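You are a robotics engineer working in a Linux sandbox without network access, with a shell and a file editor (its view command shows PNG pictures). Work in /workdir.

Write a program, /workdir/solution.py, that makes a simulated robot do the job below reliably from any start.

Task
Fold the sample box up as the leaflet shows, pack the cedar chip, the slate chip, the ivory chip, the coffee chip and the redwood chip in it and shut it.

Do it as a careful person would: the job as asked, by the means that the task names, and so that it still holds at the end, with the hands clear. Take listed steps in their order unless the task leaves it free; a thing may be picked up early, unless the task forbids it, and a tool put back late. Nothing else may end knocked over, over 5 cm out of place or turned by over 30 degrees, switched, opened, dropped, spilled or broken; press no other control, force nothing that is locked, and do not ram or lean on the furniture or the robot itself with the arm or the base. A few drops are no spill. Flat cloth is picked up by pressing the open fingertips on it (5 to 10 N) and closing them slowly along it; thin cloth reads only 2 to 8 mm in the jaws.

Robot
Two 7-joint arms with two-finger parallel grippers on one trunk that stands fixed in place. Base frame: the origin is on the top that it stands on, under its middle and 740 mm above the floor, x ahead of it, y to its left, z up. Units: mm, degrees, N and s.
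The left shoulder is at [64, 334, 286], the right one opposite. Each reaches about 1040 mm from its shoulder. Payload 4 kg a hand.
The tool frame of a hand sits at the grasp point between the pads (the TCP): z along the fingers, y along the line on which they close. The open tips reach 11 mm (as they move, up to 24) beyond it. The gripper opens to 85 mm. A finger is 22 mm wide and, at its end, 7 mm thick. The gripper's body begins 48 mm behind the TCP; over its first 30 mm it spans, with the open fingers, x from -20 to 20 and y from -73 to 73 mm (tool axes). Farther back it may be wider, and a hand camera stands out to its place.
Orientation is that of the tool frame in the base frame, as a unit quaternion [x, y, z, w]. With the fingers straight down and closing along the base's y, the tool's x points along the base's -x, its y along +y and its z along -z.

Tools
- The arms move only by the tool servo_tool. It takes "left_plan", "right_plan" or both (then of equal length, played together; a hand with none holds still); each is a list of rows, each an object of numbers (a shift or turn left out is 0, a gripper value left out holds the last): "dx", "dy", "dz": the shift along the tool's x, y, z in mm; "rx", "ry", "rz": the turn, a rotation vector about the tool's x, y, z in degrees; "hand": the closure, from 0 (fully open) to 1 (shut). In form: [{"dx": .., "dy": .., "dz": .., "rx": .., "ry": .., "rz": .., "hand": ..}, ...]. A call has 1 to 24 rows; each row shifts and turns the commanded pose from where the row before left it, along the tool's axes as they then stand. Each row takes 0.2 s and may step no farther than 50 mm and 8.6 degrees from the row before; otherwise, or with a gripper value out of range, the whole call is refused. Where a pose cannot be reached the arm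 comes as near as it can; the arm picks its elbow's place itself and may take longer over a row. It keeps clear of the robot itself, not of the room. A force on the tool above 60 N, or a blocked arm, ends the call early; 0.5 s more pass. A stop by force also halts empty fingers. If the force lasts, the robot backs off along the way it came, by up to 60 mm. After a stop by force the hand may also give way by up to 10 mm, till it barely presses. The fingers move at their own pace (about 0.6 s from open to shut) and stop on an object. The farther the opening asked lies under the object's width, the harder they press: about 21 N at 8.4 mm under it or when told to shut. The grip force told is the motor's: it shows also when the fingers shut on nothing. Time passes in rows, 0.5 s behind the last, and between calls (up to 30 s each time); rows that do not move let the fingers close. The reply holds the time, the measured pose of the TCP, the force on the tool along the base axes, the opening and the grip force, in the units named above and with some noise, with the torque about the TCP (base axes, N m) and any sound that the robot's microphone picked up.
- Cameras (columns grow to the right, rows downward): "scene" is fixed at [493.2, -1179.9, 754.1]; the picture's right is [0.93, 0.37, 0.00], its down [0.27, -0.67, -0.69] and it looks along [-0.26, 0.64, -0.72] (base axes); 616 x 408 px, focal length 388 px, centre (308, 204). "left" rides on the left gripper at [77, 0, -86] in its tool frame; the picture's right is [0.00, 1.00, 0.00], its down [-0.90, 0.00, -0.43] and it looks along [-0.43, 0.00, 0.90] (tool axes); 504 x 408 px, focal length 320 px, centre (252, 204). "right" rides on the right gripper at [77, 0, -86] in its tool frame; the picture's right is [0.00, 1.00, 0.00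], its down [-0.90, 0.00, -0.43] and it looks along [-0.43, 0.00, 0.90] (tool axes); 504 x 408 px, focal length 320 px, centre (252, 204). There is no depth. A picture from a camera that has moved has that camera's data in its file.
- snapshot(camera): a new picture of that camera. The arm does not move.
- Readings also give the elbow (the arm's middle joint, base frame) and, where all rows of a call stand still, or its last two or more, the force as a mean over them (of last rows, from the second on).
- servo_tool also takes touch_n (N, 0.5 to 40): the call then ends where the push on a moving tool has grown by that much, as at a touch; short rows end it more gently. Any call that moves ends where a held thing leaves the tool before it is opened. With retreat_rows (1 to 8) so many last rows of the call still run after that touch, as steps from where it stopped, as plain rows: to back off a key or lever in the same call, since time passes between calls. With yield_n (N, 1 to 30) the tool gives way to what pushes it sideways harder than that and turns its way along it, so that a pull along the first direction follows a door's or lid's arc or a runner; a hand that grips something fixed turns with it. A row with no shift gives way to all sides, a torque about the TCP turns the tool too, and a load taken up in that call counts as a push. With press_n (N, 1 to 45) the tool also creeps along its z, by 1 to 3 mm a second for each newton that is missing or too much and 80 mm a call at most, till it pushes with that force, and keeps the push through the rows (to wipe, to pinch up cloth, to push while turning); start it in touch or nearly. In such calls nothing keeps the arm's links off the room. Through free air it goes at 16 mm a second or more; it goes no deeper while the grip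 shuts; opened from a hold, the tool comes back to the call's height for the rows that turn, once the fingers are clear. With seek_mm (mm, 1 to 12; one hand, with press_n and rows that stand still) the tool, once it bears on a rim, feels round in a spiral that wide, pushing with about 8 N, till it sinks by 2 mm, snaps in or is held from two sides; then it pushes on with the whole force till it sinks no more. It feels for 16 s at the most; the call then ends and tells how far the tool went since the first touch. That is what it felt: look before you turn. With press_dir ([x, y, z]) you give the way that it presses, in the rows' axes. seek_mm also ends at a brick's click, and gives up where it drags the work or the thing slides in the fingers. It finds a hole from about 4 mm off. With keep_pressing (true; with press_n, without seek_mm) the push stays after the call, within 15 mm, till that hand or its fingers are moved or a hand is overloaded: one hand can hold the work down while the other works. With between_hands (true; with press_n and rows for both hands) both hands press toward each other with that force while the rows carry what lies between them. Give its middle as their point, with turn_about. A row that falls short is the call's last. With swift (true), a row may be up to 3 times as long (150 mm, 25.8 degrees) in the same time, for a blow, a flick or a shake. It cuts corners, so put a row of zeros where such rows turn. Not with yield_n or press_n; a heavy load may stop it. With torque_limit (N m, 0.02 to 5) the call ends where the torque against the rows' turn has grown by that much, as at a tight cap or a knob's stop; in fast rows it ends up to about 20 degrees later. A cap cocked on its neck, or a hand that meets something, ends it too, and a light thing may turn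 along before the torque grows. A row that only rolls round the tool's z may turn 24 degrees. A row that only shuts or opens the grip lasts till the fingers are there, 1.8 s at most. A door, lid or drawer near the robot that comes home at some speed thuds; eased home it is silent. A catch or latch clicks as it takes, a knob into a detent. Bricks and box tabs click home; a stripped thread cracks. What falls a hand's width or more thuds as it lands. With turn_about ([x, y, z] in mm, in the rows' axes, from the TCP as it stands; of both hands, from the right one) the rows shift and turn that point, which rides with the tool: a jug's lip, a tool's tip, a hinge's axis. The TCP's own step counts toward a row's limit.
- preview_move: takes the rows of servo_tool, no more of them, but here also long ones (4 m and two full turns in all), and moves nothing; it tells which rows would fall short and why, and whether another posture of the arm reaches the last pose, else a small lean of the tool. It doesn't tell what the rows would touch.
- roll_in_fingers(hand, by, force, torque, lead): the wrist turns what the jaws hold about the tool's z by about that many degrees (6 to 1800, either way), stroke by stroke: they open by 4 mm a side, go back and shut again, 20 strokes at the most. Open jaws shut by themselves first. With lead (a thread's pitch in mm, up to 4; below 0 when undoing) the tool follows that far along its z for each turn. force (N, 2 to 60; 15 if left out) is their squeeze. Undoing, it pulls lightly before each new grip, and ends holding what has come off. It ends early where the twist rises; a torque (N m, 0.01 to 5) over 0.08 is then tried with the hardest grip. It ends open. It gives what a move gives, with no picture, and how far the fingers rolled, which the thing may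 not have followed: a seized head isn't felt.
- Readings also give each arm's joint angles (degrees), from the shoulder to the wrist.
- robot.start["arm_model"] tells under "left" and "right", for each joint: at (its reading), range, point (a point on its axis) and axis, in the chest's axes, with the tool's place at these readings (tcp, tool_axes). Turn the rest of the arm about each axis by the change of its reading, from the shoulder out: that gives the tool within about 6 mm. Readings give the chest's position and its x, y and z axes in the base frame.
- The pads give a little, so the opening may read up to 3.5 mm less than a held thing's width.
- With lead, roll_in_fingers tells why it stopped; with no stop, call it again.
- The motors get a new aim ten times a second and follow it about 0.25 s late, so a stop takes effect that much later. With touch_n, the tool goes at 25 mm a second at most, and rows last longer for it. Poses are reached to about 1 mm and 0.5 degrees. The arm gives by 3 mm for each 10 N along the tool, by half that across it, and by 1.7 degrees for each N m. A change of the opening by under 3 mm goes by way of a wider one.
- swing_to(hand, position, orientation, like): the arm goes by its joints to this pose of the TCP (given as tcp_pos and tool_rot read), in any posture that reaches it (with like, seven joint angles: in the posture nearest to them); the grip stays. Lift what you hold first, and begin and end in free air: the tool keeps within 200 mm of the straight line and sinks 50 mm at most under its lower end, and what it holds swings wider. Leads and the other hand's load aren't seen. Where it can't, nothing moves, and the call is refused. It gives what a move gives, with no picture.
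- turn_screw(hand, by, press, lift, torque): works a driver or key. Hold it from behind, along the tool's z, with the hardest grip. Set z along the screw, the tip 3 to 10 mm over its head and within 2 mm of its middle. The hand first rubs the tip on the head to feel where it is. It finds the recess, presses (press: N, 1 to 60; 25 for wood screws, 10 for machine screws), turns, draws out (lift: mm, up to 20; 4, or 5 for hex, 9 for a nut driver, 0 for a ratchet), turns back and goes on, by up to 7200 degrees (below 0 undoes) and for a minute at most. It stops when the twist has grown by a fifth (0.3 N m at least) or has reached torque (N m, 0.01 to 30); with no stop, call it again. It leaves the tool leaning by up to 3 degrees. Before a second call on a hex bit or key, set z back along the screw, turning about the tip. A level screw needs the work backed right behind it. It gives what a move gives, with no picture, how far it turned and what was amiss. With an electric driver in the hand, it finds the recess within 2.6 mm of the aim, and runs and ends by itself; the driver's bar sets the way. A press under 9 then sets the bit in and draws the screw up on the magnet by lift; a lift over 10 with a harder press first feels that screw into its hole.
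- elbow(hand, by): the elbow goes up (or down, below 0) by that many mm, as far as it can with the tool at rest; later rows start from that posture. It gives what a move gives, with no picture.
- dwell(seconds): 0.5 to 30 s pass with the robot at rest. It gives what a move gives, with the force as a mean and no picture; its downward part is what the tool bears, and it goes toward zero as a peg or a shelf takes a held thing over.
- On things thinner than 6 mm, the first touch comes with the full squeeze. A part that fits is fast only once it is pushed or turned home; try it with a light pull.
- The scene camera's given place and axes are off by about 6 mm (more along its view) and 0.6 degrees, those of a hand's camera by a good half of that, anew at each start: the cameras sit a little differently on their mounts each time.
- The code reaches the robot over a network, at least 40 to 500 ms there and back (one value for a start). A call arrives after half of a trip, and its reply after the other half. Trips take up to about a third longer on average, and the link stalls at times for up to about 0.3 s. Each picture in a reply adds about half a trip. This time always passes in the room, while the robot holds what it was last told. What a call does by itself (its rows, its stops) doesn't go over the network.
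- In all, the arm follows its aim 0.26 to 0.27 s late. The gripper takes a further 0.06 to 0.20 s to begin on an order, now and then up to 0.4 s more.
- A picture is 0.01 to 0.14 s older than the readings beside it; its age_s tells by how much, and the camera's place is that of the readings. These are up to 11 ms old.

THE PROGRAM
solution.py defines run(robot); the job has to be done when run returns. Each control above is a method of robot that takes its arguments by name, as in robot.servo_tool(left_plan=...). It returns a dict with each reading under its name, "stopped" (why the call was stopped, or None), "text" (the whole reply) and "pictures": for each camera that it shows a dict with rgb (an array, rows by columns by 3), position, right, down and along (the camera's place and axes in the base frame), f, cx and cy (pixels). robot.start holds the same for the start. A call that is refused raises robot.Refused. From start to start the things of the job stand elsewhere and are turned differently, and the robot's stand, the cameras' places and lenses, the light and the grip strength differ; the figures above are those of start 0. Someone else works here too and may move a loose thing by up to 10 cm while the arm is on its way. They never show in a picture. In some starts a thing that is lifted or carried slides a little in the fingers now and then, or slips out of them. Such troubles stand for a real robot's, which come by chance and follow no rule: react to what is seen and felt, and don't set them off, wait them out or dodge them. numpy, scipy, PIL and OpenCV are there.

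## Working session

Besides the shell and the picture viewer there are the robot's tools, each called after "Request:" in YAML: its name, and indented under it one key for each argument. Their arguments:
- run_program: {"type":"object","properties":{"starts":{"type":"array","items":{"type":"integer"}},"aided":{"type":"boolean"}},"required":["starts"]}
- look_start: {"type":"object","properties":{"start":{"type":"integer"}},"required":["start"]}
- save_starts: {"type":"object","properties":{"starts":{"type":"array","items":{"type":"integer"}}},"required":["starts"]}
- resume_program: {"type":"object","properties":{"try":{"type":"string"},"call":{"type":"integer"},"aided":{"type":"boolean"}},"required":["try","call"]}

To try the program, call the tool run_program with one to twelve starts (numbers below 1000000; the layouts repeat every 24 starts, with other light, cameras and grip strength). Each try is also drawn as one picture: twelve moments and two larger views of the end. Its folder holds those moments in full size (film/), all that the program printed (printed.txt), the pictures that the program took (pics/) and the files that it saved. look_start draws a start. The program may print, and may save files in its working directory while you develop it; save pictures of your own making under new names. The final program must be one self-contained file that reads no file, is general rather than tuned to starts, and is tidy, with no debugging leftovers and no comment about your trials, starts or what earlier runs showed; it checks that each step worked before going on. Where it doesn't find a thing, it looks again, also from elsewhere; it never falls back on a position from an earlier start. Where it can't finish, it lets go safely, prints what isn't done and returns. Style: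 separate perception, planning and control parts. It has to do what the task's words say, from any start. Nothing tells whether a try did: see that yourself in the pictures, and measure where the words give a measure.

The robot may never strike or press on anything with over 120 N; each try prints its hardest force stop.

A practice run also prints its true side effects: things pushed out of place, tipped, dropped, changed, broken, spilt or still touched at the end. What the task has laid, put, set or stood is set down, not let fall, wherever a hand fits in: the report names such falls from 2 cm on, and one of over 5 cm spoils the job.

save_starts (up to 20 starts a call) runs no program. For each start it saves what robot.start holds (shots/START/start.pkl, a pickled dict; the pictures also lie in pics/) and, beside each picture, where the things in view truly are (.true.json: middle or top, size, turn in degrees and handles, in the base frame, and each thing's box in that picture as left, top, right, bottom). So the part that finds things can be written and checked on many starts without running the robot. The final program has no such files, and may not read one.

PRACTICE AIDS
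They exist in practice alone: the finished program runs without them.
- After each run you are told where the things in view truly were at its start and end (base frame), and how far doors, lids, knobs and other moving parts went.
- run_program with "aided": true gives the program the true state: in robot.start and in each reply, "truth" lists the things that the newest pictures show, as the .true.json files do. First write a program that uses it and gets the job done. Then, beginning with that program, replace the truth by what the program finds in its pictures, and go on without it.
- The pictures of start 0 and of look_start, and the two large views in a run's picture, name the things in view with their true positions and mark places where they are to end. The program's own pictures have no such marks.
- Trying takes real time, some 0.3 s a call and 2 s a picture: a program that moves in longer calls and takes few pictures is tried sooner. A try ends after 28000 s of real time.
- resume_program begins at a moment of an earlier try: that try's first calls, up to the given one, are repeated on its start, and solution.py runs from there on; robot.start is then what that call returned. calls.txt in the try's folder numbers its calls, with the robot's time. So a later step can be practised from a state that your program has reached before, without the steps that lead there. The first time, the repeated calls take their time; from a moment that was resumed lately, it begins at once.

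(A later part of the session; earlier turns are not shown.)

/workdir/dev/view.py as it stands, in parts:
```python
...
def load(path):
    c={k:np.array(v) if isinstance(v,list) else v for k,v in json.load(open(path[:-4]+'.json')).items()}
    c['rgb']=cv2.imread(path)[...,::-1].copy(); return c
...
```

Request:
run_program:
  starts: [22]
  aided: true

```text
start 22: the program crashed; ended at 29 s after 22 calls; force stops 0; side effects: sample box is still touched; picture: runs/033_start22/film.png
truly, at the start (base frame, mm): sample box middle [581.0, -249.0, 2.0], turned -167.0 degrees; cedar chip middle [143.0, -159.0, 10.0], turned 21.0 degrees; sample box inside top [582.0, -251.0, 3.0], turned -167.0 degrees; slate chip middle [407.0, 106.0, 10.0], turned 13.0 degrees; ivory chip middle [317.0, -210.0, 10.0], turned 143.0 degrees; coffee chip middle [295.0, -42.0, 10.0], turned 17.0 degrees; redwood chip middle [429.0, -11.0, 10.0], turned -131.0 degrees; sample box right lid wing middle [506.0, -491.0, 2.0], turned to 0.0 degrees (shut 90.0, open 0.0); sample box right back ear middle [473.0, -386.0, 2.0], turned to 0.0 degrees (shut 90.0, open 0.0); leaflet middle [290.0, -567.0, 133.0], turned 137.0 degrees; sample box lid middle [628.0, -460.0, 2.0], turned to 0.0 degrees (shut 90.0, open 0.0); sample box back wall middle [605.0, -357.0, 2.0], turned to -0.0 degrees (shut 90.0, open 0.0); sample box lid flap middle [650.0, -559.0, 2.0], turned to 0.0 degrees (shut 90.0, open 0.0); sample box inner wall middle [545.0, -88.0, 2.0], turned to -0.0 degrees (shut 90.0, open 0.0); sample box right side middle [449.0, -279.0, 2.0], turned to 0.0 degrees (shut 90.0, open 0.0); sample box wall top middle [551.0, -114.0, 2.0], turned to -0.0 degrees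 (shut 90.0, open 0.0)
truly, at the end (base frame, mm): sample box middle [605.0, -249.0, 2.0], turned -168.0 degrees; cedar chip middle [143.0, -159.0, 10.0], turned 21.0 degrees; sample box inside top [606.0, -251.0, 3.0], turned -168.0 degrees; slate chip middle [407.0, 106.0, 10.0], turned 13.0 degrees; ivory chip middle [317.0, -210.0, 10.0], turned 143.0 degrees; coffee chip middle [295.0, -42.0, 10.0], turned 17.0 degrees; redwood chip middle [429.0, -11.0, 10.0], turned -131.0 degrees; sample box back wall middle [628.0, -358.0, 2.0], turned to 0.1 degrees (shut 90.0, open 0.0); sample box right side middle [473.0, -277.0, 5.0], turned to 9.3 degrees (shut 90.0, open 0.0); sample box front wall middle [583.0, -141.0, 2.0], turned to 0.3 degrees (shut 90.0, open 0.0); sample box wall top middle [577.0, -114.0, 2.0], turned to -0.0 degrees (shut 90.0, open 0.0); sample box left side middle [738.0, -222.0, 2.0], turned to 0.2 degrees (shut 90.0, open 0.0); sample box right back ear middle [496.0, -385.0, 6.0], turned to 0.5 degrees (shut 90.0, open 0.0); sample box right front ear middle [450.0, -167.0, 5.0], turned to 0.1 degrees (shut 90.0, open 0.0); sample box inner wall middle [572.0, -88.0, 2.0], turned to -0.0 degrees (shut 90.0, open 0.0); sample box left back ear middle [761.0, -329.0, 2.0], turned to 0.1 degrees (shut 90.0, open 0.0)
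truly, parts that move: sample box right lid wing turns from 90 (shut) to 0 (open) degrees: 0 at the start, 0 to 0 on the way, 0 at the end; sample box right back ear turns from 90 (shut) to 0 (open) degrees: 0 at the start, 0 to 0.5 on the way, 0.5 at the end; sample box lid turns from 90 (shut) to 0 (open) degrees: 0 at the start, 0 to 0 on the way, 0 at the end; sample box back wall turns from 90 (shut) to 0 (open) degrees: -0 at the start, -0 to 0.1 on the way, 0.1 at the end; sample box lid flap turns from 90 (shut) to 0 (open) degrees: 0 at the start, 0 to 0 on the way, 0 at the end; sample box inner wall turns from 90 (shut) to 0 (open) degrees: -0 at the start, -0 to -0 on the way, -0 at the end; sample box right side turns from 90 (shut) to 0 (open) degrees: 0 at the start, 0 to 30.1 on the way, 9.3 at the end; sample box wall top turns from 90 (shut) to 0 (open) degrees: -0 at the start, -0 to -0 on the way, -0 at the end
 best left 27.8 (0, 20, -1)
hold box [ 583. -251.    2.] -167.0 0 {} | l tip [ 0.  20.8  5.9] w 0.0 F [ 4.2 -8.5 22.8]
 best right 6.1 <function lift.<locals>.pose at 0x7f4a60451080>
in 31 box [ 603. -250.    2.] -168.0 0 {} | r tip [164.3  17.7  -0.3] w 0.0 F [16.1  2.3  9.4]
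   holder [-5.  -1.1 23.3] [-8.4  1.5  0.1]
14 box [ 605. -250.    2.] -168.0 0 {'rs': 9} | r tip [163.   17.1   7.8] w 0.0 F [14.7 -0.5  0.1]
   slip 0.1 holder [-6.8 -0.5 22.6] [-9.   1.3  0.2]
24 box [ 605. -249.    2.] -168.0 0 {'rs': 19} | r tip [160.9  17.8  15.4] w 0.0 F [15.   2.8  0.3]
   slip -0.3 holder [-7.4 -1.1 23.2] [-9.2  1.2  0.2]
34 box [ 606. -249.    2.] -168.0 0 {'rs': 30} | r tip [157.6  17.6  23.8] w 0.0 F [14.4  0.9  2.7]
   slip -0.5 holder [-6.2 -2.3 22.9] [-9.5  1.2  0.2]
free box [ 605. -249.    2.] -168.0 0 {'rs': 9} | r tip [197.3  17.  100.4] w 0.0 F [-0.4 -0.2  0.8]
 best right -25.2 <function lift.<locals>.pose at 0x7f4a60451080>
Traceback (most recent call last):
  File "solution.py", line 538, in run
    lift(D,'right','left side',20,16,(14,34),pitch=10,side=True)
    ~~~~^^^^^^^^^^^^^^^^^^^^^^^^^^^^^^^^^^^^^^^^^^^^^^^^^^^^^^^^
  File "solution.py", line 519, in lift
    poses,pose=D.best(h,c,0,without=[k for k in NET if k==name or NET[k][0]==name])
               ~~~~~~^^^^^^^^^^^^^^^^^^^^^^^^^^^^^^^^^^^^^^^^^^^^^^^^^^^^^^^^^^^^^^
  File "solution.py", line 466, in best
    if out[0][1]<-15: raise Trouble('none')
                      ^^^^^^^^^^^^^^^^^^^^^
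<run_path>.Trouble: none
```

```bash
cd /workdir && cat mk.sh && wc -l src/*.py dev/g0.py dev/g1.py && cat src/a_geom.py
```

```text
#!/bin/bash
cd /workdir; cat src/a_geom.py src/c_plan.py src/d_ctl.py src/x_dev.py dev/g0.py dev/$1.py > solution.py; python -c "import ast;ast.parse(open('solution.py').read())"
  159 src/a_geom.py
  183 src/c_plan.py
   85 src/d_ctl.py
   52 src/x_dev.py
   31 dev/g0.py
   28 dev/g1.py
  538 total
"""Folds the sample box, packs the five chips and shuts the lid.

Parts: geometry (the blank's net), perception, planning, control, and the job itself.
Lengths are in mm, angles in degrees, forces in N.
"""
import itertools

import cv2
import numpy as np
from scipy.spatial.transform import Rotation

# ======================================================================================
# Geometry
# ======================================================================================

UP = np.array([0.0, 0.0, 1.0])


class Trouble(Exception):
    """A step could not be planned or did not work."""


def unit(v):
    v = np.asarray(v, float)
    return v / np.maximum(np.linalg.norm(v, axis=-1, keepdims=True), 1e-9)


def dot(a, b):
    return np.sum(a * b, axis=-1)


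def turn(axis, degrees):
    return Rotation.from_rotvec(unit(axis) * np.radians(degrees)).as_matrix()


def cosd(degrees):
    return np.cos(np.radians(degrees))


def sind(degrees):
    return np.sin(np.radians(degrees))


def wrap(degrees, period=360.0):
    return (degrees + period / 2) % period - period / 2


def heading(degrees):
    return np.array([cosd(degrees), sind(degrees), 0.0])


def bearing(v):
    return np.degrees(np.arctan2(v[..., 1], v[..., 0]))


def tool_frame(along, closing):
    """Orientation of a hand whose fingers point `along` and close along `closing`."""
    z = unit(along)
    y = unit(closing - z * (closing @ z))
    return np.column_stack([np.cross(y, z), y, z])


def tip_reach(width):
    """How far the fingertips stand out beyond the TCP at this opening."""
    return np.sqrt(57.5 ** 2 - (width / 2 - 5.7) ** 2) - 33.0


CARD = 3.0
WALL = 48.0
SIDE_X, EAR_Y, END_Y, LID_Y, FLAP_Y, WING_X = 111.5, 83.3, 86.5, 134.4, 297.7, 107.0


def _net():
    """The flat blank: panel -> (parent, point on its crease, direction away from it, outline).

    The origin is the middle of the base, X runs to the right side and Y towards the lid.
    """
    def strip(half, y0, y1):
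        return [(-half, y0), (half, y0), (half, y1), (-half, y1)]

    inner = [(109.5, -141.5), (106.5, -186.5), (80, -186.5), (78, -189.3), (48.5, -189.3), (46.5, -186.5)]
    net = {
        "base": (None, (0, 0), (0, 1), strip(SIDE_X, -END_Y, END_Y)),
        "front wall": ("base", (0, -END_Y), (0, -1), strip(SIDE_X, -END_Y, -134.6)),
        "wall top": ("front wall", (0, -134.6), (0, -1), strip(110.0, -134.6, -141.5)),
        "inner wall": ("wall top", (0, -141.5), (0, -1), inner + [(-x, y) for x, y in inner[::-1]]),
        "back wall": ("base", (0, END_Y), (0, 1), strip(SIDE_X, END_Y, LID_Y)),
        "lid": ("back wall", (0, LID_Y), (0, 1), strip(WING_X, LID_Y, FLAP_Y)),
        "lid flap": ("lid", (0, FLAP_Y), (0, 1), [(-102, FLAP_Y), (102, FLAP_Y), (90, 336), (-90, 336)]),
    }
    for word, s in (("right", 1), ("left", -1)):
        def mirrored(points):
            return [(s * x, y) for x, y in points]

        side = word + " side"
        net[side] = ("base", (s * SIDE_X, 0), (s, 0),
                     mirrored([(SIDE_X, -EAR_Y), (159.5, -EAR_Y), (159.5, EAR_Y), (SIDE_X, EAR_Y)]))
        net[word + " front ear"] = (side, (s * 136, -EAR_Y), (0, -1), mirrored(
            [(114.5, -EAR_Y), (114.5, -142), (147.5, -142), (157.5, -123.5), (157.5, -EAR_Y)]))
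        net[word + " back ear"] = (side, (s * 136, EAR_Y), (0, 1), mirrored(
            [(114.5, EAR_Y), (114.5, 137.5), (147.5, 137.5), (157.5, 118.5), (157.5, EAR_Y)]))
        net[word + " lid wing"] = ("lid", (s * WING_X, 225), (s, 0), mirrored(
            [(WING_X, 140), (117, 146), (126, 152), (137, 167), (146.8, 185), (146.5, 275), (WING_X, 290)]))
    return {name: (parent, np.array([*at, CARD / 2]), np.array([*out, 0.0]), np.array(outline, float))
            for name, (parent, at, out, outline) in net.items()}


NET = _net()


class Box:
    """Where the blank lies and how far each of its creases is folded."""

    def __init__(self, origin, yaw, angles=None):
        self.origin = np.array([origin[0], origin[1], 0.0])
        self.yaw = float(yaw)
        self.angles = dict.fromkeys(NET, 0.0) | (angles or {})
        self.axes = turn(UP, self.yaw)
        self._placed = {None: (self.axes, self.origin)}

    def folded(self, angles):
        return Box(self.origin, self.yaw, self.angles | angles)

    def placement(self, panel):
        """Rotation and shift that take the panel from the flat net to the base frame."""
        if panel not in self._placed:
            parent, at, out, _ = NET[panel]
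            rot, shift = self.placement(parent)
            own = turn(np.cross(out, UP), self.angles[panel])
            self._placed[panel] = rot @ own, shift + rot @ (at - own @ at)
        return self._placed[panel]

    def point(self, p, panel=None):
        rot, shift = self.placement(panel)
        return np.asarray(p, float) @ rot.T + shift

    def local(self, p):
        return (np.asarray(p, float) - self.origin) @ self.axes

    def outline(self, panel, height=CARD / 2):
        flat = NET[panel][3]
        return self.point(np.column_stack([flat, np.full(len(flat), height)]), panel)

    def crease(self, panel):
        """A point on the panel's crease, its unfolded direction and the side it folds to."""
        parent, at, out, _ = NET[panel]
        rot = self.placement(parent)[0]
        return self.point(at, parent), rot @ out, rot @ UP

    def plates(self, without=()):
        """The panels as rectangles (middle, axes, half sizes)."""
        plates = []
        for panel, (_, _, _, flat) in NET.items():
            if panel not in without:
                low, high = flat.min(0), flat.max(0)
                plates.append((self.point([*(low + high) / 2, CARD / 2], panel), self.placement(panel)[0],
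                               np.array([*(high - low) / 2, CARD / 2])))
        return plates
```

```bash
cd /workdir && cat src/c_plan.py
```

```text
# ======================================================================================
# Planning
# ======================================================================================

HANDS = ("left", "right")
UPPER_ARM, FOREARM, WRIST = 420.8, 314.3, 309.5
OPEN = 85.3


def other(hand):
    return HANDS[1 - HANDS.index(hand)]


def hand_spheres(width):
    """Spheres (x, y, z, radius) that cover a hand in its tool frame; the first four are the fingers."""
    y, tip, k = width / 2, tip_reach(width), width / OPEN
    finger = [(0, y + 4, tip - 9, 9), (0, y + 6, tip - 26, 11), (0, y + 18, tip - 49, 16),
              (0, 36 + 26 * k, -42 - 13 * k, 16), (0, 47 + 10 * k, -60 - 20 * k, 16),
              (0, 18, -68, 21), (58, 18, -152, 26)]
    pairs = [(x, s * y, z, r) for x, y, z, r in finger for s in (1, -1)]
    trunk = [(0, 0, z, 41) for z in (-120, -155, -190, -225)] + [(0, 0, -265, 47), (0, 0, -WRIST, 50)]
    return np.array(pairs + trunk + [(-43, 0, -103, 27), (80, 0, -100, 26)], float)


class Arm:
    """Reach and shape of one arm with its elbow up, for many tool poses at once."""

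    def __init__(self, start, hand):
        joints = np.array(start["arm_model"][hand]["point"])
        chest = np.array(start["chest position"])
        self.shoulder = chest + [joints[0][0], joints[0][1], joints[1][2]]
        self.foot = self.shoulder * [1, 1, 0]

    def posture(self, p, rot):
        """Elbow, wrist and the wrist's three joint angles."""
        z = rot[..., 2]
        wrist = p - WRIST * z
        span = np.linalg.norm(wrist - self.shoulder, axis=-1, keepdims=True)
        u = (wrist - self.shoulder) / span
        across = unit(np.cross(UP, u))
        along = np.minimum((UPPER_ARM ** 2 - FOREARM ** 2 + span ** 2) / (2 * span), UPPER_ARM)
        elbow = self.shoulder + along * u + np.sqrt(UPPER_ARM ** 2 - along ** 2) * np.cross(u, across)
        fore = unit(wrist - elbow)
        bend_axis = unit(np.cross(fore, z))
        zero = np.cross(z, bend_axis)
        twist = np.arctan2(dot(np.cross(across, bend_axis), fore), dot(across, bend_axis))
        bend = np.arccos(np.clip(dot(fore, z), -1, 1))
        roll = np.arctan2(dot(np.cross(zero, rot[..., 0]), z), dot(zero, rot[..., 0]))
        return elbow, wrist, np.degrees([twist, bend, roll])

    def slack(self, p, rot):
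        """How far each pose is from the arm's limits, in mm or half degrees; below 0 it is out of reach."""
        _, wrist, (twist, bend, roll) = self.posture(p, rot)
        arm = wrist - self.shoulder
        span = np.linalg.norm(arm, axis=-1)
        return np.min([span - 262, 718 - span, np.hypot(arm[..., 0], arm[..., 1]) - 150,
                       2 * (140 - abs(twist)), 2 * (bend - 14), 2 * (113 - bend), 2 * (168 - abs(roll)),
                       2 * (165 - abs(bearing(arm)))], axis=0)

    def spheres(self, p, rot, width):
        """Centres (pose, sphere, xyz) and radii of the spheres that cover the hand and the arm."""
        hand = hand_spheres(width)
        elbow, wrist, _ = self.posture(p, rot)
        links = [wrist + (elbow - wrist) * t for t in (0.2, 0.4, 0.6, 0.8, 1.0)]
        links += [elbow + (self.shoulder - elbow) * t for t in (0.2, 0.4, 0.6, 0.8)]
        centres = np.concatenate([p[:, None] + np.einsum("nij,kj->nki", rot, hand[:, :3]), np.stack(links, 1)], 1)
        return centres, np.concatenate([hand[:, 3], [52, 55, 58, 62, 68, 66, 62, 58, 55]])

    def column(self):
        return np.array([self.foot + UP * z for z in np.arange(20, 301, 40)]), np.full(8, 52.0)

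    def encode(self, pose):
        """Coordinates in which a straight line between two reachable poses stays reachable."""
        p, rot = pose
        _, wrist, (_, _, roll) = self.posture(p, rot)
        arm = wrist - self.shoulder
        z = turn(UP, -bearing(arm)) @ rot[:, 2]
        lean = unit(z[:2]) * np.degrees(np.arccos(np.clip(-z[2], -1, 1)))
        return np.array([bearing(arm), np.hypot(*arm[:2]), p[2], *lean, roll])

    def decode(self, q):
        azimuth, radius, height, lean, roll = q[:, 0], q[:, 1], q[:, 2], q[:, 3:5], q[:, 5]
        tilt = np.linalg.norm(lean, axis=1)
        swing = Rotation.from_rotvec(np.outer(azimuth, UP), degrees=True)
        z = swing.apply(np.column_stack([unit(lean) * sind(tilt)[:, None], -cosd(tilt)]))
        p = self.foot + swing.apply(np.outer(radius, [1, 0, 0])) + WRIST * z
        p[:, 2] = height
        x = unit(np.cross(swing.apply([0, 1, 0]), z))
        rot = np.stack([x, np.cross(z, x), z], -1)
        extra = roll - self.posture(p, rot)[2][2]
        return p, rot @ Rotation.from_rotvec(np.outer(extra, UP), degrees=True).as_matrix()


def plate_gap(centres, radii, plates):
    """Least gap between spheres and blocks (middle, axes, half sizes), for each pose."""
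    gap = np.full(len(centres), 1e3)
    for middle, axes, half in plates:
        outside = np.maximum(abs((centres - middle) @ axes) - half, 0)
        gap = np.minimum(gap, (np.linalg.norm(outside, axis=-1) - radii).min(1))
    return gap


def sphere_gap(centres, radii, body):
    """Least gap between spheres and a resting body of spheres, for each pose."""
    flat = centres.reshape(-1, 3)
    squared = dot(flat, flat)[:, None] + dot(body[0], body[0]) - 2 * flat @ body[0].T
    gaps = (np.sqrt(np.maximum(squared, 0)) - body[1]).min(1)
    return (gaps.reshape(centres.shape[:2]) - radii).min(1)


def stack(poses):
    return np.array([p for p, _ in poses]), np.array([rot for _, rot in poses])


def lifted(pose, height):
    return pose[0] + UP * height, pose[1]


class Planner:
    """Picks tool poses and paths that the arms reach without touching anything unasked."""

    def __init__(self, start):
        self.arms = {hand: Arm(start, hand) for hand in HANDS}
        self.blocks = []
        self.rng = np.random.default_rng(0)

    def body(self, hand, pose, width):
        centres, radii = self.arms[hand].spheres(*stack([pose]), width)
        return centres[0], radii

    def margins(self, hand, p, rot, width, plates=(), body=None, touching=False):
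        """The least of reach and clearances for each pose; below 0 the pose is not usable.

        With `touching` the fingers are meant to touch the table and the plates.
        """
        arm = self.arms[hand]
        centres, radii = arm.spheres(p, rot, width)
        skip = 4 if touching else 0
        own = len(radii) - 6
        margins = [arm.slack(p, rot),
                   3 * ((centres[:, skip:, 2] - radii[skip:]).min(1) - 5),
                   plate_gap(centres, radii, self.blocks) - 8,
                   3 * (plate_gap(centres[:, skip:], radii[skip:], plates) - (0 if touching else 10)),
                   sphere_gap(centres[:, :own], radii[:own], arm.column()) - 15,
                   sphere_gap(centres, radii, self.arms[other(hand)].column()) - 15]
        if body is not None:
            margins.append(sphere_gap(centres, radii, body) - 15)
        return np.min(margins, axis=0)

    def route(self, hand, start, goal, width, plates, body):
        """Poses along a free path between two poses in free air."""
        arm = self.arms[hand]
        a, b = arm.encode(start), arm.encode(goal)
        scale = np.array([7.0, 1, 1, 5, 5, 4])
        ends = self.margins(hand, *stack([start, goal]), width, plates, body)
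        need = min(0.0, ends.min() - 3)

        def sampled(points):
            legs = [np.linspace(u, v, int(np.linalg.norm((v - u) * scale) / 25) + 2)[1:]
                    for u, v in zip(points, points[1:])]
            return arm.decode(np.concatenate(legs))

        def raised(q, height):
            return np.array([q[0], q[1], max(q[2], height), *q[3:]])

        def detours():
            yield []
            for height in (150, 220, 300, 380):
                yield [raised(a, height), raised(b, height)]
            for spread in np.linspace(0.3, 1.5, 400):
                middle = (a + b) / 2 + self.rng.normal(size=6) * [25, 120, 80, 15, 15, 30] * spread
                middle = raised(middle, 150)
                yield [middle]
                yield [raised(a + (middle - a) * self.rng.random(6), 120), middle,
                       raised(b + (middle - b) * self.rng.random(6), 120)]

        for via in detours():
            p, rot = sampled([a, *via, b])
            if self.margins(hand, p, rot, width, plates, body).min() >= need:
                return list(zip(p, rot))[:-1] + [goal]
        raise Trouble(f"no free path for the {hand} hand")
```

```bash
cd /workdir && cat src/d_ctl.py src/x_dev.py dev/g0.py dev/g1.py
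```

```text
# ======================================================================================
# Control
# ======================================================================================

class Hands:
    """Turns poses into servo rows and keeps the latest readings."""

    def __init__(self, robot):
        self.robot = robot
        self.reading = robot.start
        self.aim = {hand: self.pose(hand) for hand in HANDS}

    def note(self, reply):
        if "left_tcp_pos" in reply:
            self.reading = reply
        return reply

    def pose(self, hand):
        return (np.array(self.reading[hand + "_tcp_pos"], float),
                Rotation.from_quat(self.reading[hand + "_tool_rot"]).as_matrix())

    def force(self, hand):
        return np.array(self.reading[hand + "_force"], float)

    def width(self, hand):
        return float(np.clip(self.reading[hand + "_width"], 0, OPEN))

    def picture(self, camera):
        return self.note(self.robot.snapshot(camera=camera))["pictures"][camera]

    def rows(self, hand, poses, step, width):
        p, rot = self.aim[hand]
        rows = []
        for q, goal in poses:
            spin = Rotation.from_matrix(rot.T @ goal).as_rotvec(degrees=True)
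            n = int(max(1, np.ceil(np.linalg.norm(q - p) / step), np.ceil(np.linalg.norm(spin) / 8.4)))
            shift, bit = (q - p) / n, Rotation.from_rotvec(spin / n, degrees=True).as_matrix()
            for _ in range(n):
                rows.append(dict(zip(("dx", "dy", "dz", "rx", "ry", "rz"), map(float, [*rot.T @ shift, *spin / n]))))
                p, rot = p + shift, rot @ bit
        if width is not None:
            rows[0]["hand"] = float(np.clip(1 - width / OPEN, 0, 1))
        return rows

    def move(self, hand, poses, step=45.0, width=None, **options):
        """Runs the hand through the poses; True if a touch ended the move early."""
        rows = self.rows(hand, poses, step, width)
        for first in range(0, len(rows), 24):
            reply = self.note(self.robot.servo_tool(**{hand + "_plan": rows[first:first + 24]}, **options))
            short = "out of reach" in reply["text"] or "short by" in reply["text"]
            if reply["stopped"] or short:
                self.resync(hand)
                if "left the tool" in (reply["stopped"] or ""):
                    self.aim[hand] = self.pose(hand)
                    return self.move(hand, poses[-1:], step, width, **options)
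                if short or "touch_n" not in options:
                    raise Trouble(f"the {hand} hand was stopped: {reply['stopped'] or reply['text'][:300]}")
                return True
        if options:
            self.resync(hand)
        else:
            self.aim[hand] = poses[-1]
        return False

    def resync(self, hand):
        """Takes the pose that the arm is told to hold from its measured pose and its give under load."""
        p, rot = self.pose(hand)
        self.aim[hand] = p - rot @ (rot.T @ self.force(hand) * [0.15, 0.15, 0.35]), rot

    def settle(self, hand, pose):
        """Ends a move in free air exactly on the pose."""
        self.move(hand, [pose] * 2)
        self.aim[hand] = self.pose(hand)
        self.move(hand, [pose] * 2)

    def wait(self, hand, rows=3, width=None):
        self.move(hand, [self.aim[hand]] * rows, width=width)

    def press(self, hand, way, force, poses=None, rows=8, **options):
        """Pushes along `way` with a set force, at rest or through the poses."""
        rot = self.aim[hand][1]
        self.move(hand, poses or [self.aim[hand]] * rows, press_n=float(force),
                  press_dir=[float(v) for v in rot.T @ unit(way)], **options)


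np.set_printoptions(suppress=True, precision=1, linewidth=200)
class Dev:
    def __init__(s, robot):
        s.robot=robot; s.H=Hands(robot); s.P=Planner(robot.start); s.T={}
        note=s.H.note
        def n2(rep):
            for t in rep.get('truth',[]) or []: s.T[t['name']]=t
            return note(rep)
        s.H.note=n2; n2(robot.start)
    def look(s,*cams):
        for c in cams or ('scene',): s.H.picture(c)
        t=s.T['sample box']
        s.box=Box(t['centre'],t['yaw'],{k[11:]:v['now'] for k,v in s.T.items() if 'now' in v})
        if 'leaflet' in s.T or hasattr(s,'leaf'):
            c,y=(s.T['leaflet']['centre'],s.T['leaflet']['yaw']) if 'leaflet' in s.T else s.leaf
            ax=turn(UP,y); ax=ax if (ax[:,1]@(np.array(c)-s.box.origin))>0 else turn(UP,y+180)
            s.P.blocks=[(np.array(c)-ax[:,1]*21,ax@turn([1,0,0],-30),np.array([215,5,152.]))]
        return s.box
    def say(s,tag,h=None):
        b=s.box; t=s.T['sample box']
        out=[tag,'box',np.array(t['centre']),t['yaw'],t['tilt'],{''.join(w[0] for w in k.split()) if ' ' in k else k:round(v) for k,v in b.angles.items() if abs(v)>0.6}]
        if h:
            p,R=s.H.pose(h); w=s.H.width(h)
            out+=['|',h[0],'tip',b.local(p+R[:,2]*tip_reach(w)),'w',w,'F',s.H.force(h)@b.axes]
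        print(*out)
    def body(s,h): return s.P.body(h,s.H.pose(h),s.H.width(h))
    def travel(s,h,goal,width=None):
        w=max(s.H.width(h),width or 0)
        path=s.P.route(h,s.H.aim[h],goal,w,s.box.plates(),s.body(other(h)))
        s.H.move(h,path,width=width)
    def best(s,h,cands,width,without=(),avoid=True):
        """cands: (cost,poses,info)"""
        out=[]
        for cost,poses,info in cands:
            m=s.P.margins(h,*stack(poses),width,s.box.plates(without),s.body(other(h)) if avoid else None,True).min()
            out.append((cost-min(m,15)+(1000 if m<0 else 0),m,poses,info))
        out.sort(key=lambda t:t[0]); print(' best',h,round(out[0][1],1),out[0][3])
        if out[0][1]<-15: raise Trouble('none')
        return out[0][2],out[0][3]
    def hold(s,h,X,Y,force=25,w=60,z=CARD):
        spot=s.box.point([X,Y,z]); az=bearing(spot-s.P.arms[h].shoulder); c=[]
        for d in (-30,-15,0,15,30):
            for pitch in range(0,61,5):
              for flip in (1,-1):
                f=heading(az+d); R=tool_frame(f*sind(pitch)-UP*cosd(pitch),flip*np.cross(UP,f))
                p=spot+UP*11*sind(pitch)-R[:,2]*tip_reach(w)
                c.append((pitch*0.5+abs(d)*0.1+(5 if R[2,0]<0 else 0),[(p+UP*70,R),(p,R)],(d,pitch,flip)))
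        (a,b),_=s.best(h,c,w,avoid=False)
        s.travel(h,a,w); s.H.move(h,[lifted(b,4)]); s.H.press(h,-UP,force,keep_pressing=True)
    def release(s,h,up=70):
        s.H.resync(h); a=s.H.aim[h]; s.H.move(h,[lifted(a,12)],step=6); s.H.move(h,[lifted(a,up)]*2); s.H.aim[h]=s.H.pose(h)
def spot(D,name,along):
    at,e,n=D.box.crease(name); a=D.box.axes[:,1] if abs(e@D.box.axes[:,0])>0.7 else D.box.axes[:,0]
    return at+a*along,e,n
def sweep(D,h,name,L=48,alongs=(0,20,40),end=165,push=16):
    H=D.H; g=other(h)
    def cands():
        out=[]
        for along in alongs:
          at,e,n=spot(D,name,along)
          for pitch in range(-30,31,5):
            for flip in (1,-1):
                R=turn(e,pitch)@tool_frame(-n,flip*np.cross(e,n))
                def pose(x,z,R=R,at=at,e=e,n=n,pitch=pitch):
                    return at+e*(x+11)+n*(z-1.5+7*abs(sind(pitch)))-R[:,2]*tip_reach(0),R
                out.append((abs(pitch)*0.5+abs(along)*0.4,[pose(L+5,70),pose(L+5,0),pose(0,L-10),pose(-L+12,14)],(pitch,flip,along,pose)))
        return out
    poses,info=D.best(h,cands(),0,without=[k for k in NET if k==name or NET[k][0]==name]); pose=info[3]
    D.travel(h,poses[0],0); H.settle(h,pose(L+5,5))
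    g0=H.pose(g)[0]; at,e,n=spot(D,name,0)
    H.move(h,[pose(L+5,-1),pose(L-6,-1)],step=4)
    H.press(h,-e,push,rows=8); D.say('in',h); print('   holder',H.force(g)@D.box.axes,(H.pose(g)[0]-g0)@D.box.axes)
    a=H.aim[h]
    H.press(h,-e,push,poses=[(a[0]+e*L*(cosd(t)-1)+n*L*sind(t),a[1]) for t in (0,1.5,3,4.5,6,8,10,13,16,20,24,28,33)])
    D.look(h); D.say('33',h); print('   holder',H.force(g)@D.box.axes,(H.pose(g)[0]-g0)@D.box.axes)
    s=(H.pose(g)[0]-g0)@e
    H.move(h,[pose(s+L*cosd(t)-3,L*sind(t)-z) for t,z in ((42,2),(52,4),(62,7))]); D.look(h); D.say('62',h)
    s=(H.pose(g)[0]-g0)@e
    r=L-12
    def arc(t): return pose(s+r*cosd(t)+1.5*sind(t),1.5+r*sind(t)-1.5*cosd(t))
    H.move(h,[arc(t) for t in np.arange(75,end+1,15)]+[arc(end)]); D.look(h); D.say('end',h); print('   holder',H.force(g)@D.box.axes,(H.pose(g)[0]-g0)@D.box.axes)
    H.move(h,[arc(t) for t in (150,130,110,90,75)]+[lifted(arc(75),60)]); H.aim[h]=H.pose(h); D.look(h); D.say('free',h)
def lift(D,h,name,along,push,steps,L=48,pitch=0,side=False):
    H=D.H; g=other(h)
    at,e,n=spot(D,name,along); c=[]; a,b=(11,7) if side else (7,11)
    for pitch in (pitch,-pitch):
      for flip in (1,-1):
        R=turn(e,pitch)@tool_frame(-n,flip*(np.cross(e,n) if side else e))
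        def pose(x,z,R=R): return at+e*(x+a)+n*(z-1.5+b*abs(sind(pitch)))-R[:,2]*tip_reach(0),R
        c.append((0,[pose(L+5,70),pose(L+5,0),pose(L-20,30)],pose))
    poses,pose=D.best(h,c,0,without=[k for k in NET if k==name or NET[k][0]==name])
    g0=H.pose(g)[0]
    D.travel(h,poses[0],0); H.settle(h,pose(L+5,5))
    deep=16
    H.move(h,[pose(L+5,-3),pose(L-4,-3),pose(L-deep,-2)],step=4)
    for k in range(3):
        F=H.force(h); miss=push-F@e+0.4*max(F[2],0)
        if miss<1: break
        deep+=min(miss*1.4,10); H.move(h,[pose(L-deep,-2)],step=4)
    D.look(h); D.say('in %d'%deep,h); print('   holder',H.force(g)@D.box.axes,(H.pose(g)[0]-g0)@D.box.axes)
    for t in steps:
        H.move(h,[pose(L*cosd(t)-deep-min(t/8,2),L*sind(t)-1)]*2,step=3)
        D.look(h); th=D.box.angles[name]; D.say(t,h); print('   slip',(H.pose(h)[0][2]-tip_reach(0)-(1.5+L*sind(th)-1.5*cosd(th))).round(1),'holder',H.force(g)@D.box.axes,(H.pose(g)[0]-g0)@D.box.axes)
        if H.force(h)@e<2: break
    H.move(h,[pose(L+10,30),pose(L+10,100)]); D.look(h); D.say('free',h)
def run(robot):
    D=Dev(robot); H=D.H; D.look()
    D.hold('left',0,20,24,w=0); D.look('left'); D.say('hold','left')
    lift(D,'right','right side',20,16,(14,24,34))
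    lift(D,'right','left side',20,16,(14,34),pitch=10,side=True)
```

View /workdir/start0/pics/000_scene.png

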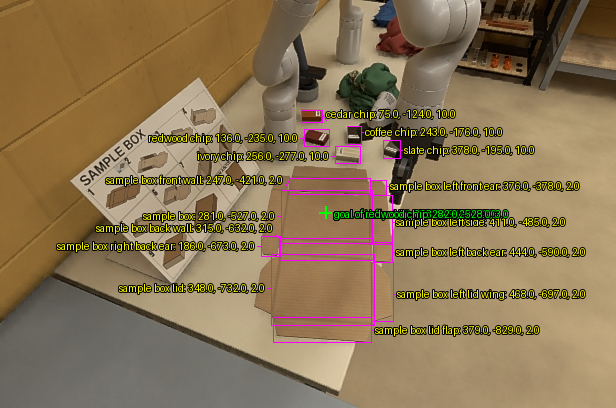

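```bash
cd /workdir && ls runs | tail -5; cat runs/033*/printed.txt; ls pics; cat dev/view.py dev/sheet.py
```

```text
029_start2
030_start2
031_start22
032_start22
033_start22
 best left 27.8 (0, 20, -1)
hold box [ 583. -251.    2.] -167.0 0 {} | l tip [ 0.  20.8  5.9] w 0.0 F [ 4.2 -8.5 22.8]
 best right 6.1 <function lift.<locals>.pose at 0x7f4a60451080>
in 31 box [ 603. -250.    2.] -168.0 0 {} | r tip [164.3  17.7  -0.3] w 0.0 F [16.1  2.3  9.4]
   holder [-5.  -1.1 23.3] [-8.4  1.5  0.1]
14 box [ 605. -250.    2.] -168.0 0 {'rs': 9} | r tip [163.   17.1   7.8] w 0.0 F [14.7 -0.5  0.1]
   slip 0.1 holder [-6.8 -0.5 22.6] [-9.   1.3  0.2]
24 box [ 605. -249.    2.] -168.0 0 {'rs': 19} | r tip [160.9  17.8  15.4] w 0.0 F [15.   2.8  0.3]
   slip -0.3 holder [-7.4 -1.1 23.2] [-9.2  1.2  0.2]
34 box [ 606. -249.    2.] -168.0 0 {'rs': 30} | r tip [157.6  17.6  23.8] w 0.0 F [14.4  0.9  2.7]
   slip -0.5 holder [-6.2 -2.3 22.9] [-9.5  1.2  0.2]
free box [ 605. -249.    2.] -168.0 0 {'rs': 9} | r tip [197.3  17.  100.4] w 0.0 F [-0.4 -0.2  0.8]
 best right -25.2 <function lift.<locals>.pose at 0x7f4a60451080>
Traceback (most recent call last):
  File "solution.py", line 538, in run
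    lift(D,'right','left side',20,16,(14,34),pitch=10,side=True)
    ~~~~^^^^^^^^^^^^^^^^^^^^^^^^^^^^^^^^^^^^^^^^^^^^^^^^^^^^^^^^
  File "solution.py", line 519, in lift
    poses,pose=D.best(h,c,0,without=[k for k in NET if k==name or NET[k][0]==name])
               ~~~~~~^^^^^^^^^^^^^^^^^^^^^^^^^^^^^^^^^^^^^^^^^^^^^^^^^^^^^^^^^^^^^^
  File "solution.py", line 466, in best
    if out[0][1]<-15: raise Trouble('none')
                      ^^^^^^^^^^^^^^^^^^^^^
<run_path>.Trouble: none
a.png
all0.png
all1.png
b.png
s0.png
import cv2, json, numpy as np
def load(path):
    c={k:np.array(v) if isinstance(v,list) else v for k,v in json.load(open(path[:-4]+'.json')).items()}
    c['rgb']=cv2.imread(path)[...,::-1].copy(); return c
def proj(c,P):
    d=np.asarray(P,float)-c['position']; z=d@c['along']
    return np.stack([c['cx']+c['f']*(d@c['right'])/z,c['cy']+c['f']*(d@c['down'])/z],-1)
def rect(c,o,yaw,x0,x1,y0,y1,s=2,z=3):
    X,Y=np.meshgrid(np.arange(x0,x1,1/s),np.arange(y1,y0,-1/s))
    a=np.radians(yaw); P=np.stack([o[0]+X*np.cos(a)-Y*np.sin(a),o[1]+X*np.sin(a)+Y*np.cos(a),X*0+z],-1)
    uv=(proj(c,P)-0.5).astype(np.float32)
    return cv2.remap(c['rgb'],uv[...,0],uv[...,1],cv2.INTER_CUBIC)
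import sys,glob,cv2,numpy as np,os
# usage: sheet.py rundir [cols] [scale] [pattern] [first] [last]
d=sys.argv[1]
if not os.path.isdir(d): d=sorted(glob.glob('/workdir/runs/*'+d+'*') if d!='last' else glob.glob('/workdir/runs/*'),key=os.path.getmtime)[-1]
cols=int(sys.argv[2]) if len(sys.argv)>2 else 4
s=float(sys.argv[3]) if len(sys.argv)>3 else 0.7
pat=sys.argv[4] if len(sys.argv)>4 else '*'
f=[x for x in sorted(glob.glob(f'{d}/pics/{pat}.png'),key=lambda x:int(os.path.basename(x).split('_')[0])) if not os.path.basename(x).startswith('000')]
if len(sys.argv)>5: f=f[int(sys.argv[5]):(int(sys.argv[6]) if len(sys.argv)>6 else None)]
ims=[]
for x in f:
    im=cv2.imread(x); im=cv2.resize(im,(int(504*s),int(408*s))) if im.shape[1]==504 else cv2.resize(im[:,56:560],(int(504*s),int(408*s)))
    im=np.clip(im*1.3,0,255).astype(np.uint8)
    cv2.putText(im,os.path.basename(x)[:-4],(3,14),0,0.45,(0,255,255)); ims.append(im)
while len(ims)%cols: ims.append(ims[0]*0)
cv2.imwrite('/workdir/pics/a.png',np.vstack([np.hstack(ims[i:i+cols]) for i in range(0,len(ims),cols)])); print(d,len(f))
```

```bash
cd /workdir && python - <<'E'
import json,glob
for k in range(24):
    T={}
    for f in glob.glob(f'shots/{k}/pics/*.true.json'):
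        d=json.load(open(f))
        for t in (d if isinstance(d,list) else d.get('things',d.get('truth',[]))): T[t['name']]=t
    s=f"{k}: "
    for n,t in T.items():
        if n.startswith('sample box '): continue
        c=t.get('centre') or t.get('top'); s+=f"{n.replace(' chip','')}({c[0]:.0f},{c[1]:.0f}"+(f";{t['yaw']:.0f}" if n in('sample box','leaflet') else '')+") "
    print(s)
E
```

```text
0: sample box(281,-527;-162) cedar(75,-124) slate(378,-195) ivory(256,-277) coffee(243,-176) redwood(136,-235) 
1: sample box(275,-756;161) cedar(368,-376) slate(316,-260) ivory(189,-441) coffee(156,-239) redwood(153,-333) leaflet(-64,-649;72) green t-shirt(242,-46) 
2: sample box(285,-547;-179) cedar(235,-258) slate(335,-249) ivory(273,-144) coffee(152,-151) redwood(144,-254) 
3: sample box(289,-526;-165) cedar(304,-269) slate(390,-124) ivory(224,-144) coffee(31,-172) redwood(185,-259) green t-shirt(242,54) 
4: sample box(141,637;155) cedar(166,257) slate(284,257) ivory(44,221) coffee(376,313) redwood(287,351) leaflet(480,654;-81) green t-shirt(158,46) 
5: sample box(239,-503;173) cedar(328,-184) slate(313,-76) ivory(167,-237) coffee(74,-126) redwood(181,-86) 
6: sample box(204,-469;179) cedar(364,-170) slate(360,-3) ivory(244,-188) coffee(167,-73) redwood(103,-168) green t-shirt(242,154) 
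7: sample box(201,-491;180) cedar(202,-180) slate(118,-212) ivory(308,-50) coffee(327,-200) redwood(114,-84) 
8: sample box(198,-501;-177) cedar(219,-113) slate(337,-223) ivory(236,-248) coffee(70,-91) redwood(34,-206) green t-shirt(192,104) 
9: sample box(271,-547;163) cedar(398,-181) slate(97,-204) ivory(371,-291) coffee(284,-180) redwood(192,-137) green t-shirt(242,54) 
10: sample box(207,-497;-169) cedar(214,-222) slate(334,-216) ivory(301,-40) coffee(103,-129) green t-shirt(192,104) 
11: sample box(159,-533;162) cedar(269,-210) slate(262,-65) ivory(170,-206) coffee(99,-120) redwood(67,-229) 
12: sample box(233,-523;157) cedar(290,-267) slate(339,-144) ivory(48,-206) coffee(133,-61) redwood(202,-183) green t-shirt(192,104) 
13: sample box(278,-432;-169) cedar(312,-31) slate(384,-128) ivory(188,-202) coffee(84,-143) redwood(197,-37) 
14: sample box(506,-317;-127) cedar(345,-90) slate(134,-145) ivory(385,70) coffee(491,-56) redwood(259,-35) leaflet(281,-500;149) 
15: sample box(158,-625;-172) cedar(369,-511) slate(281,-382) ivory(182,-377) coffee(313,-238) redwood(180,-265) green t-shirt(242,-46) 
16: sample box(304,-552;-169) cedar(177,-273) slate(383,-248) ivory(282,-222) coffee(343,-133) redwood(103,-166) green t-shirt(242,54) 
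17: sample box(171,545;33) cedar(132,233) slate(5,139) ivory(285,213) coffee(147,70) redwood(281,84) leaflet(490,461;-96) green t-shirt(158,-154) 
18: sample box(318,-671;179) cedar(283,-331) slate(381,-377) ivory(174,-216) coffee(296,-231) redwood(164,-332) 
19: sample box(254,-521;-175) cedar(336,-250) slate(414,-157) ivory(133,-109) coffee(274,-149) redwood(122,-242) green t-shirt(242,54) 
20: sample box(261,-619;175) cedar(169,-301) slate(299,-144) ivory(344,-253) coffee(168,-168) green t-shirt(242,54) 
21: sample box(236,-461;-177) cedar(88,-191) slate(150,-90) ivory(332,-144) coffee(188,-193) redwood(24,-101) 
22: sample box(581,-249;-167) cedar(143,-159) slate(407,106) ivory(317,-210) coffee(295,-42) redwood(429,-11) leaflet(290,-567;137) 
23: sample box(165,-532;-146) cedar(316,-271) slate(286,-63) ivory(206,-120) redwood(198,-242) 
```

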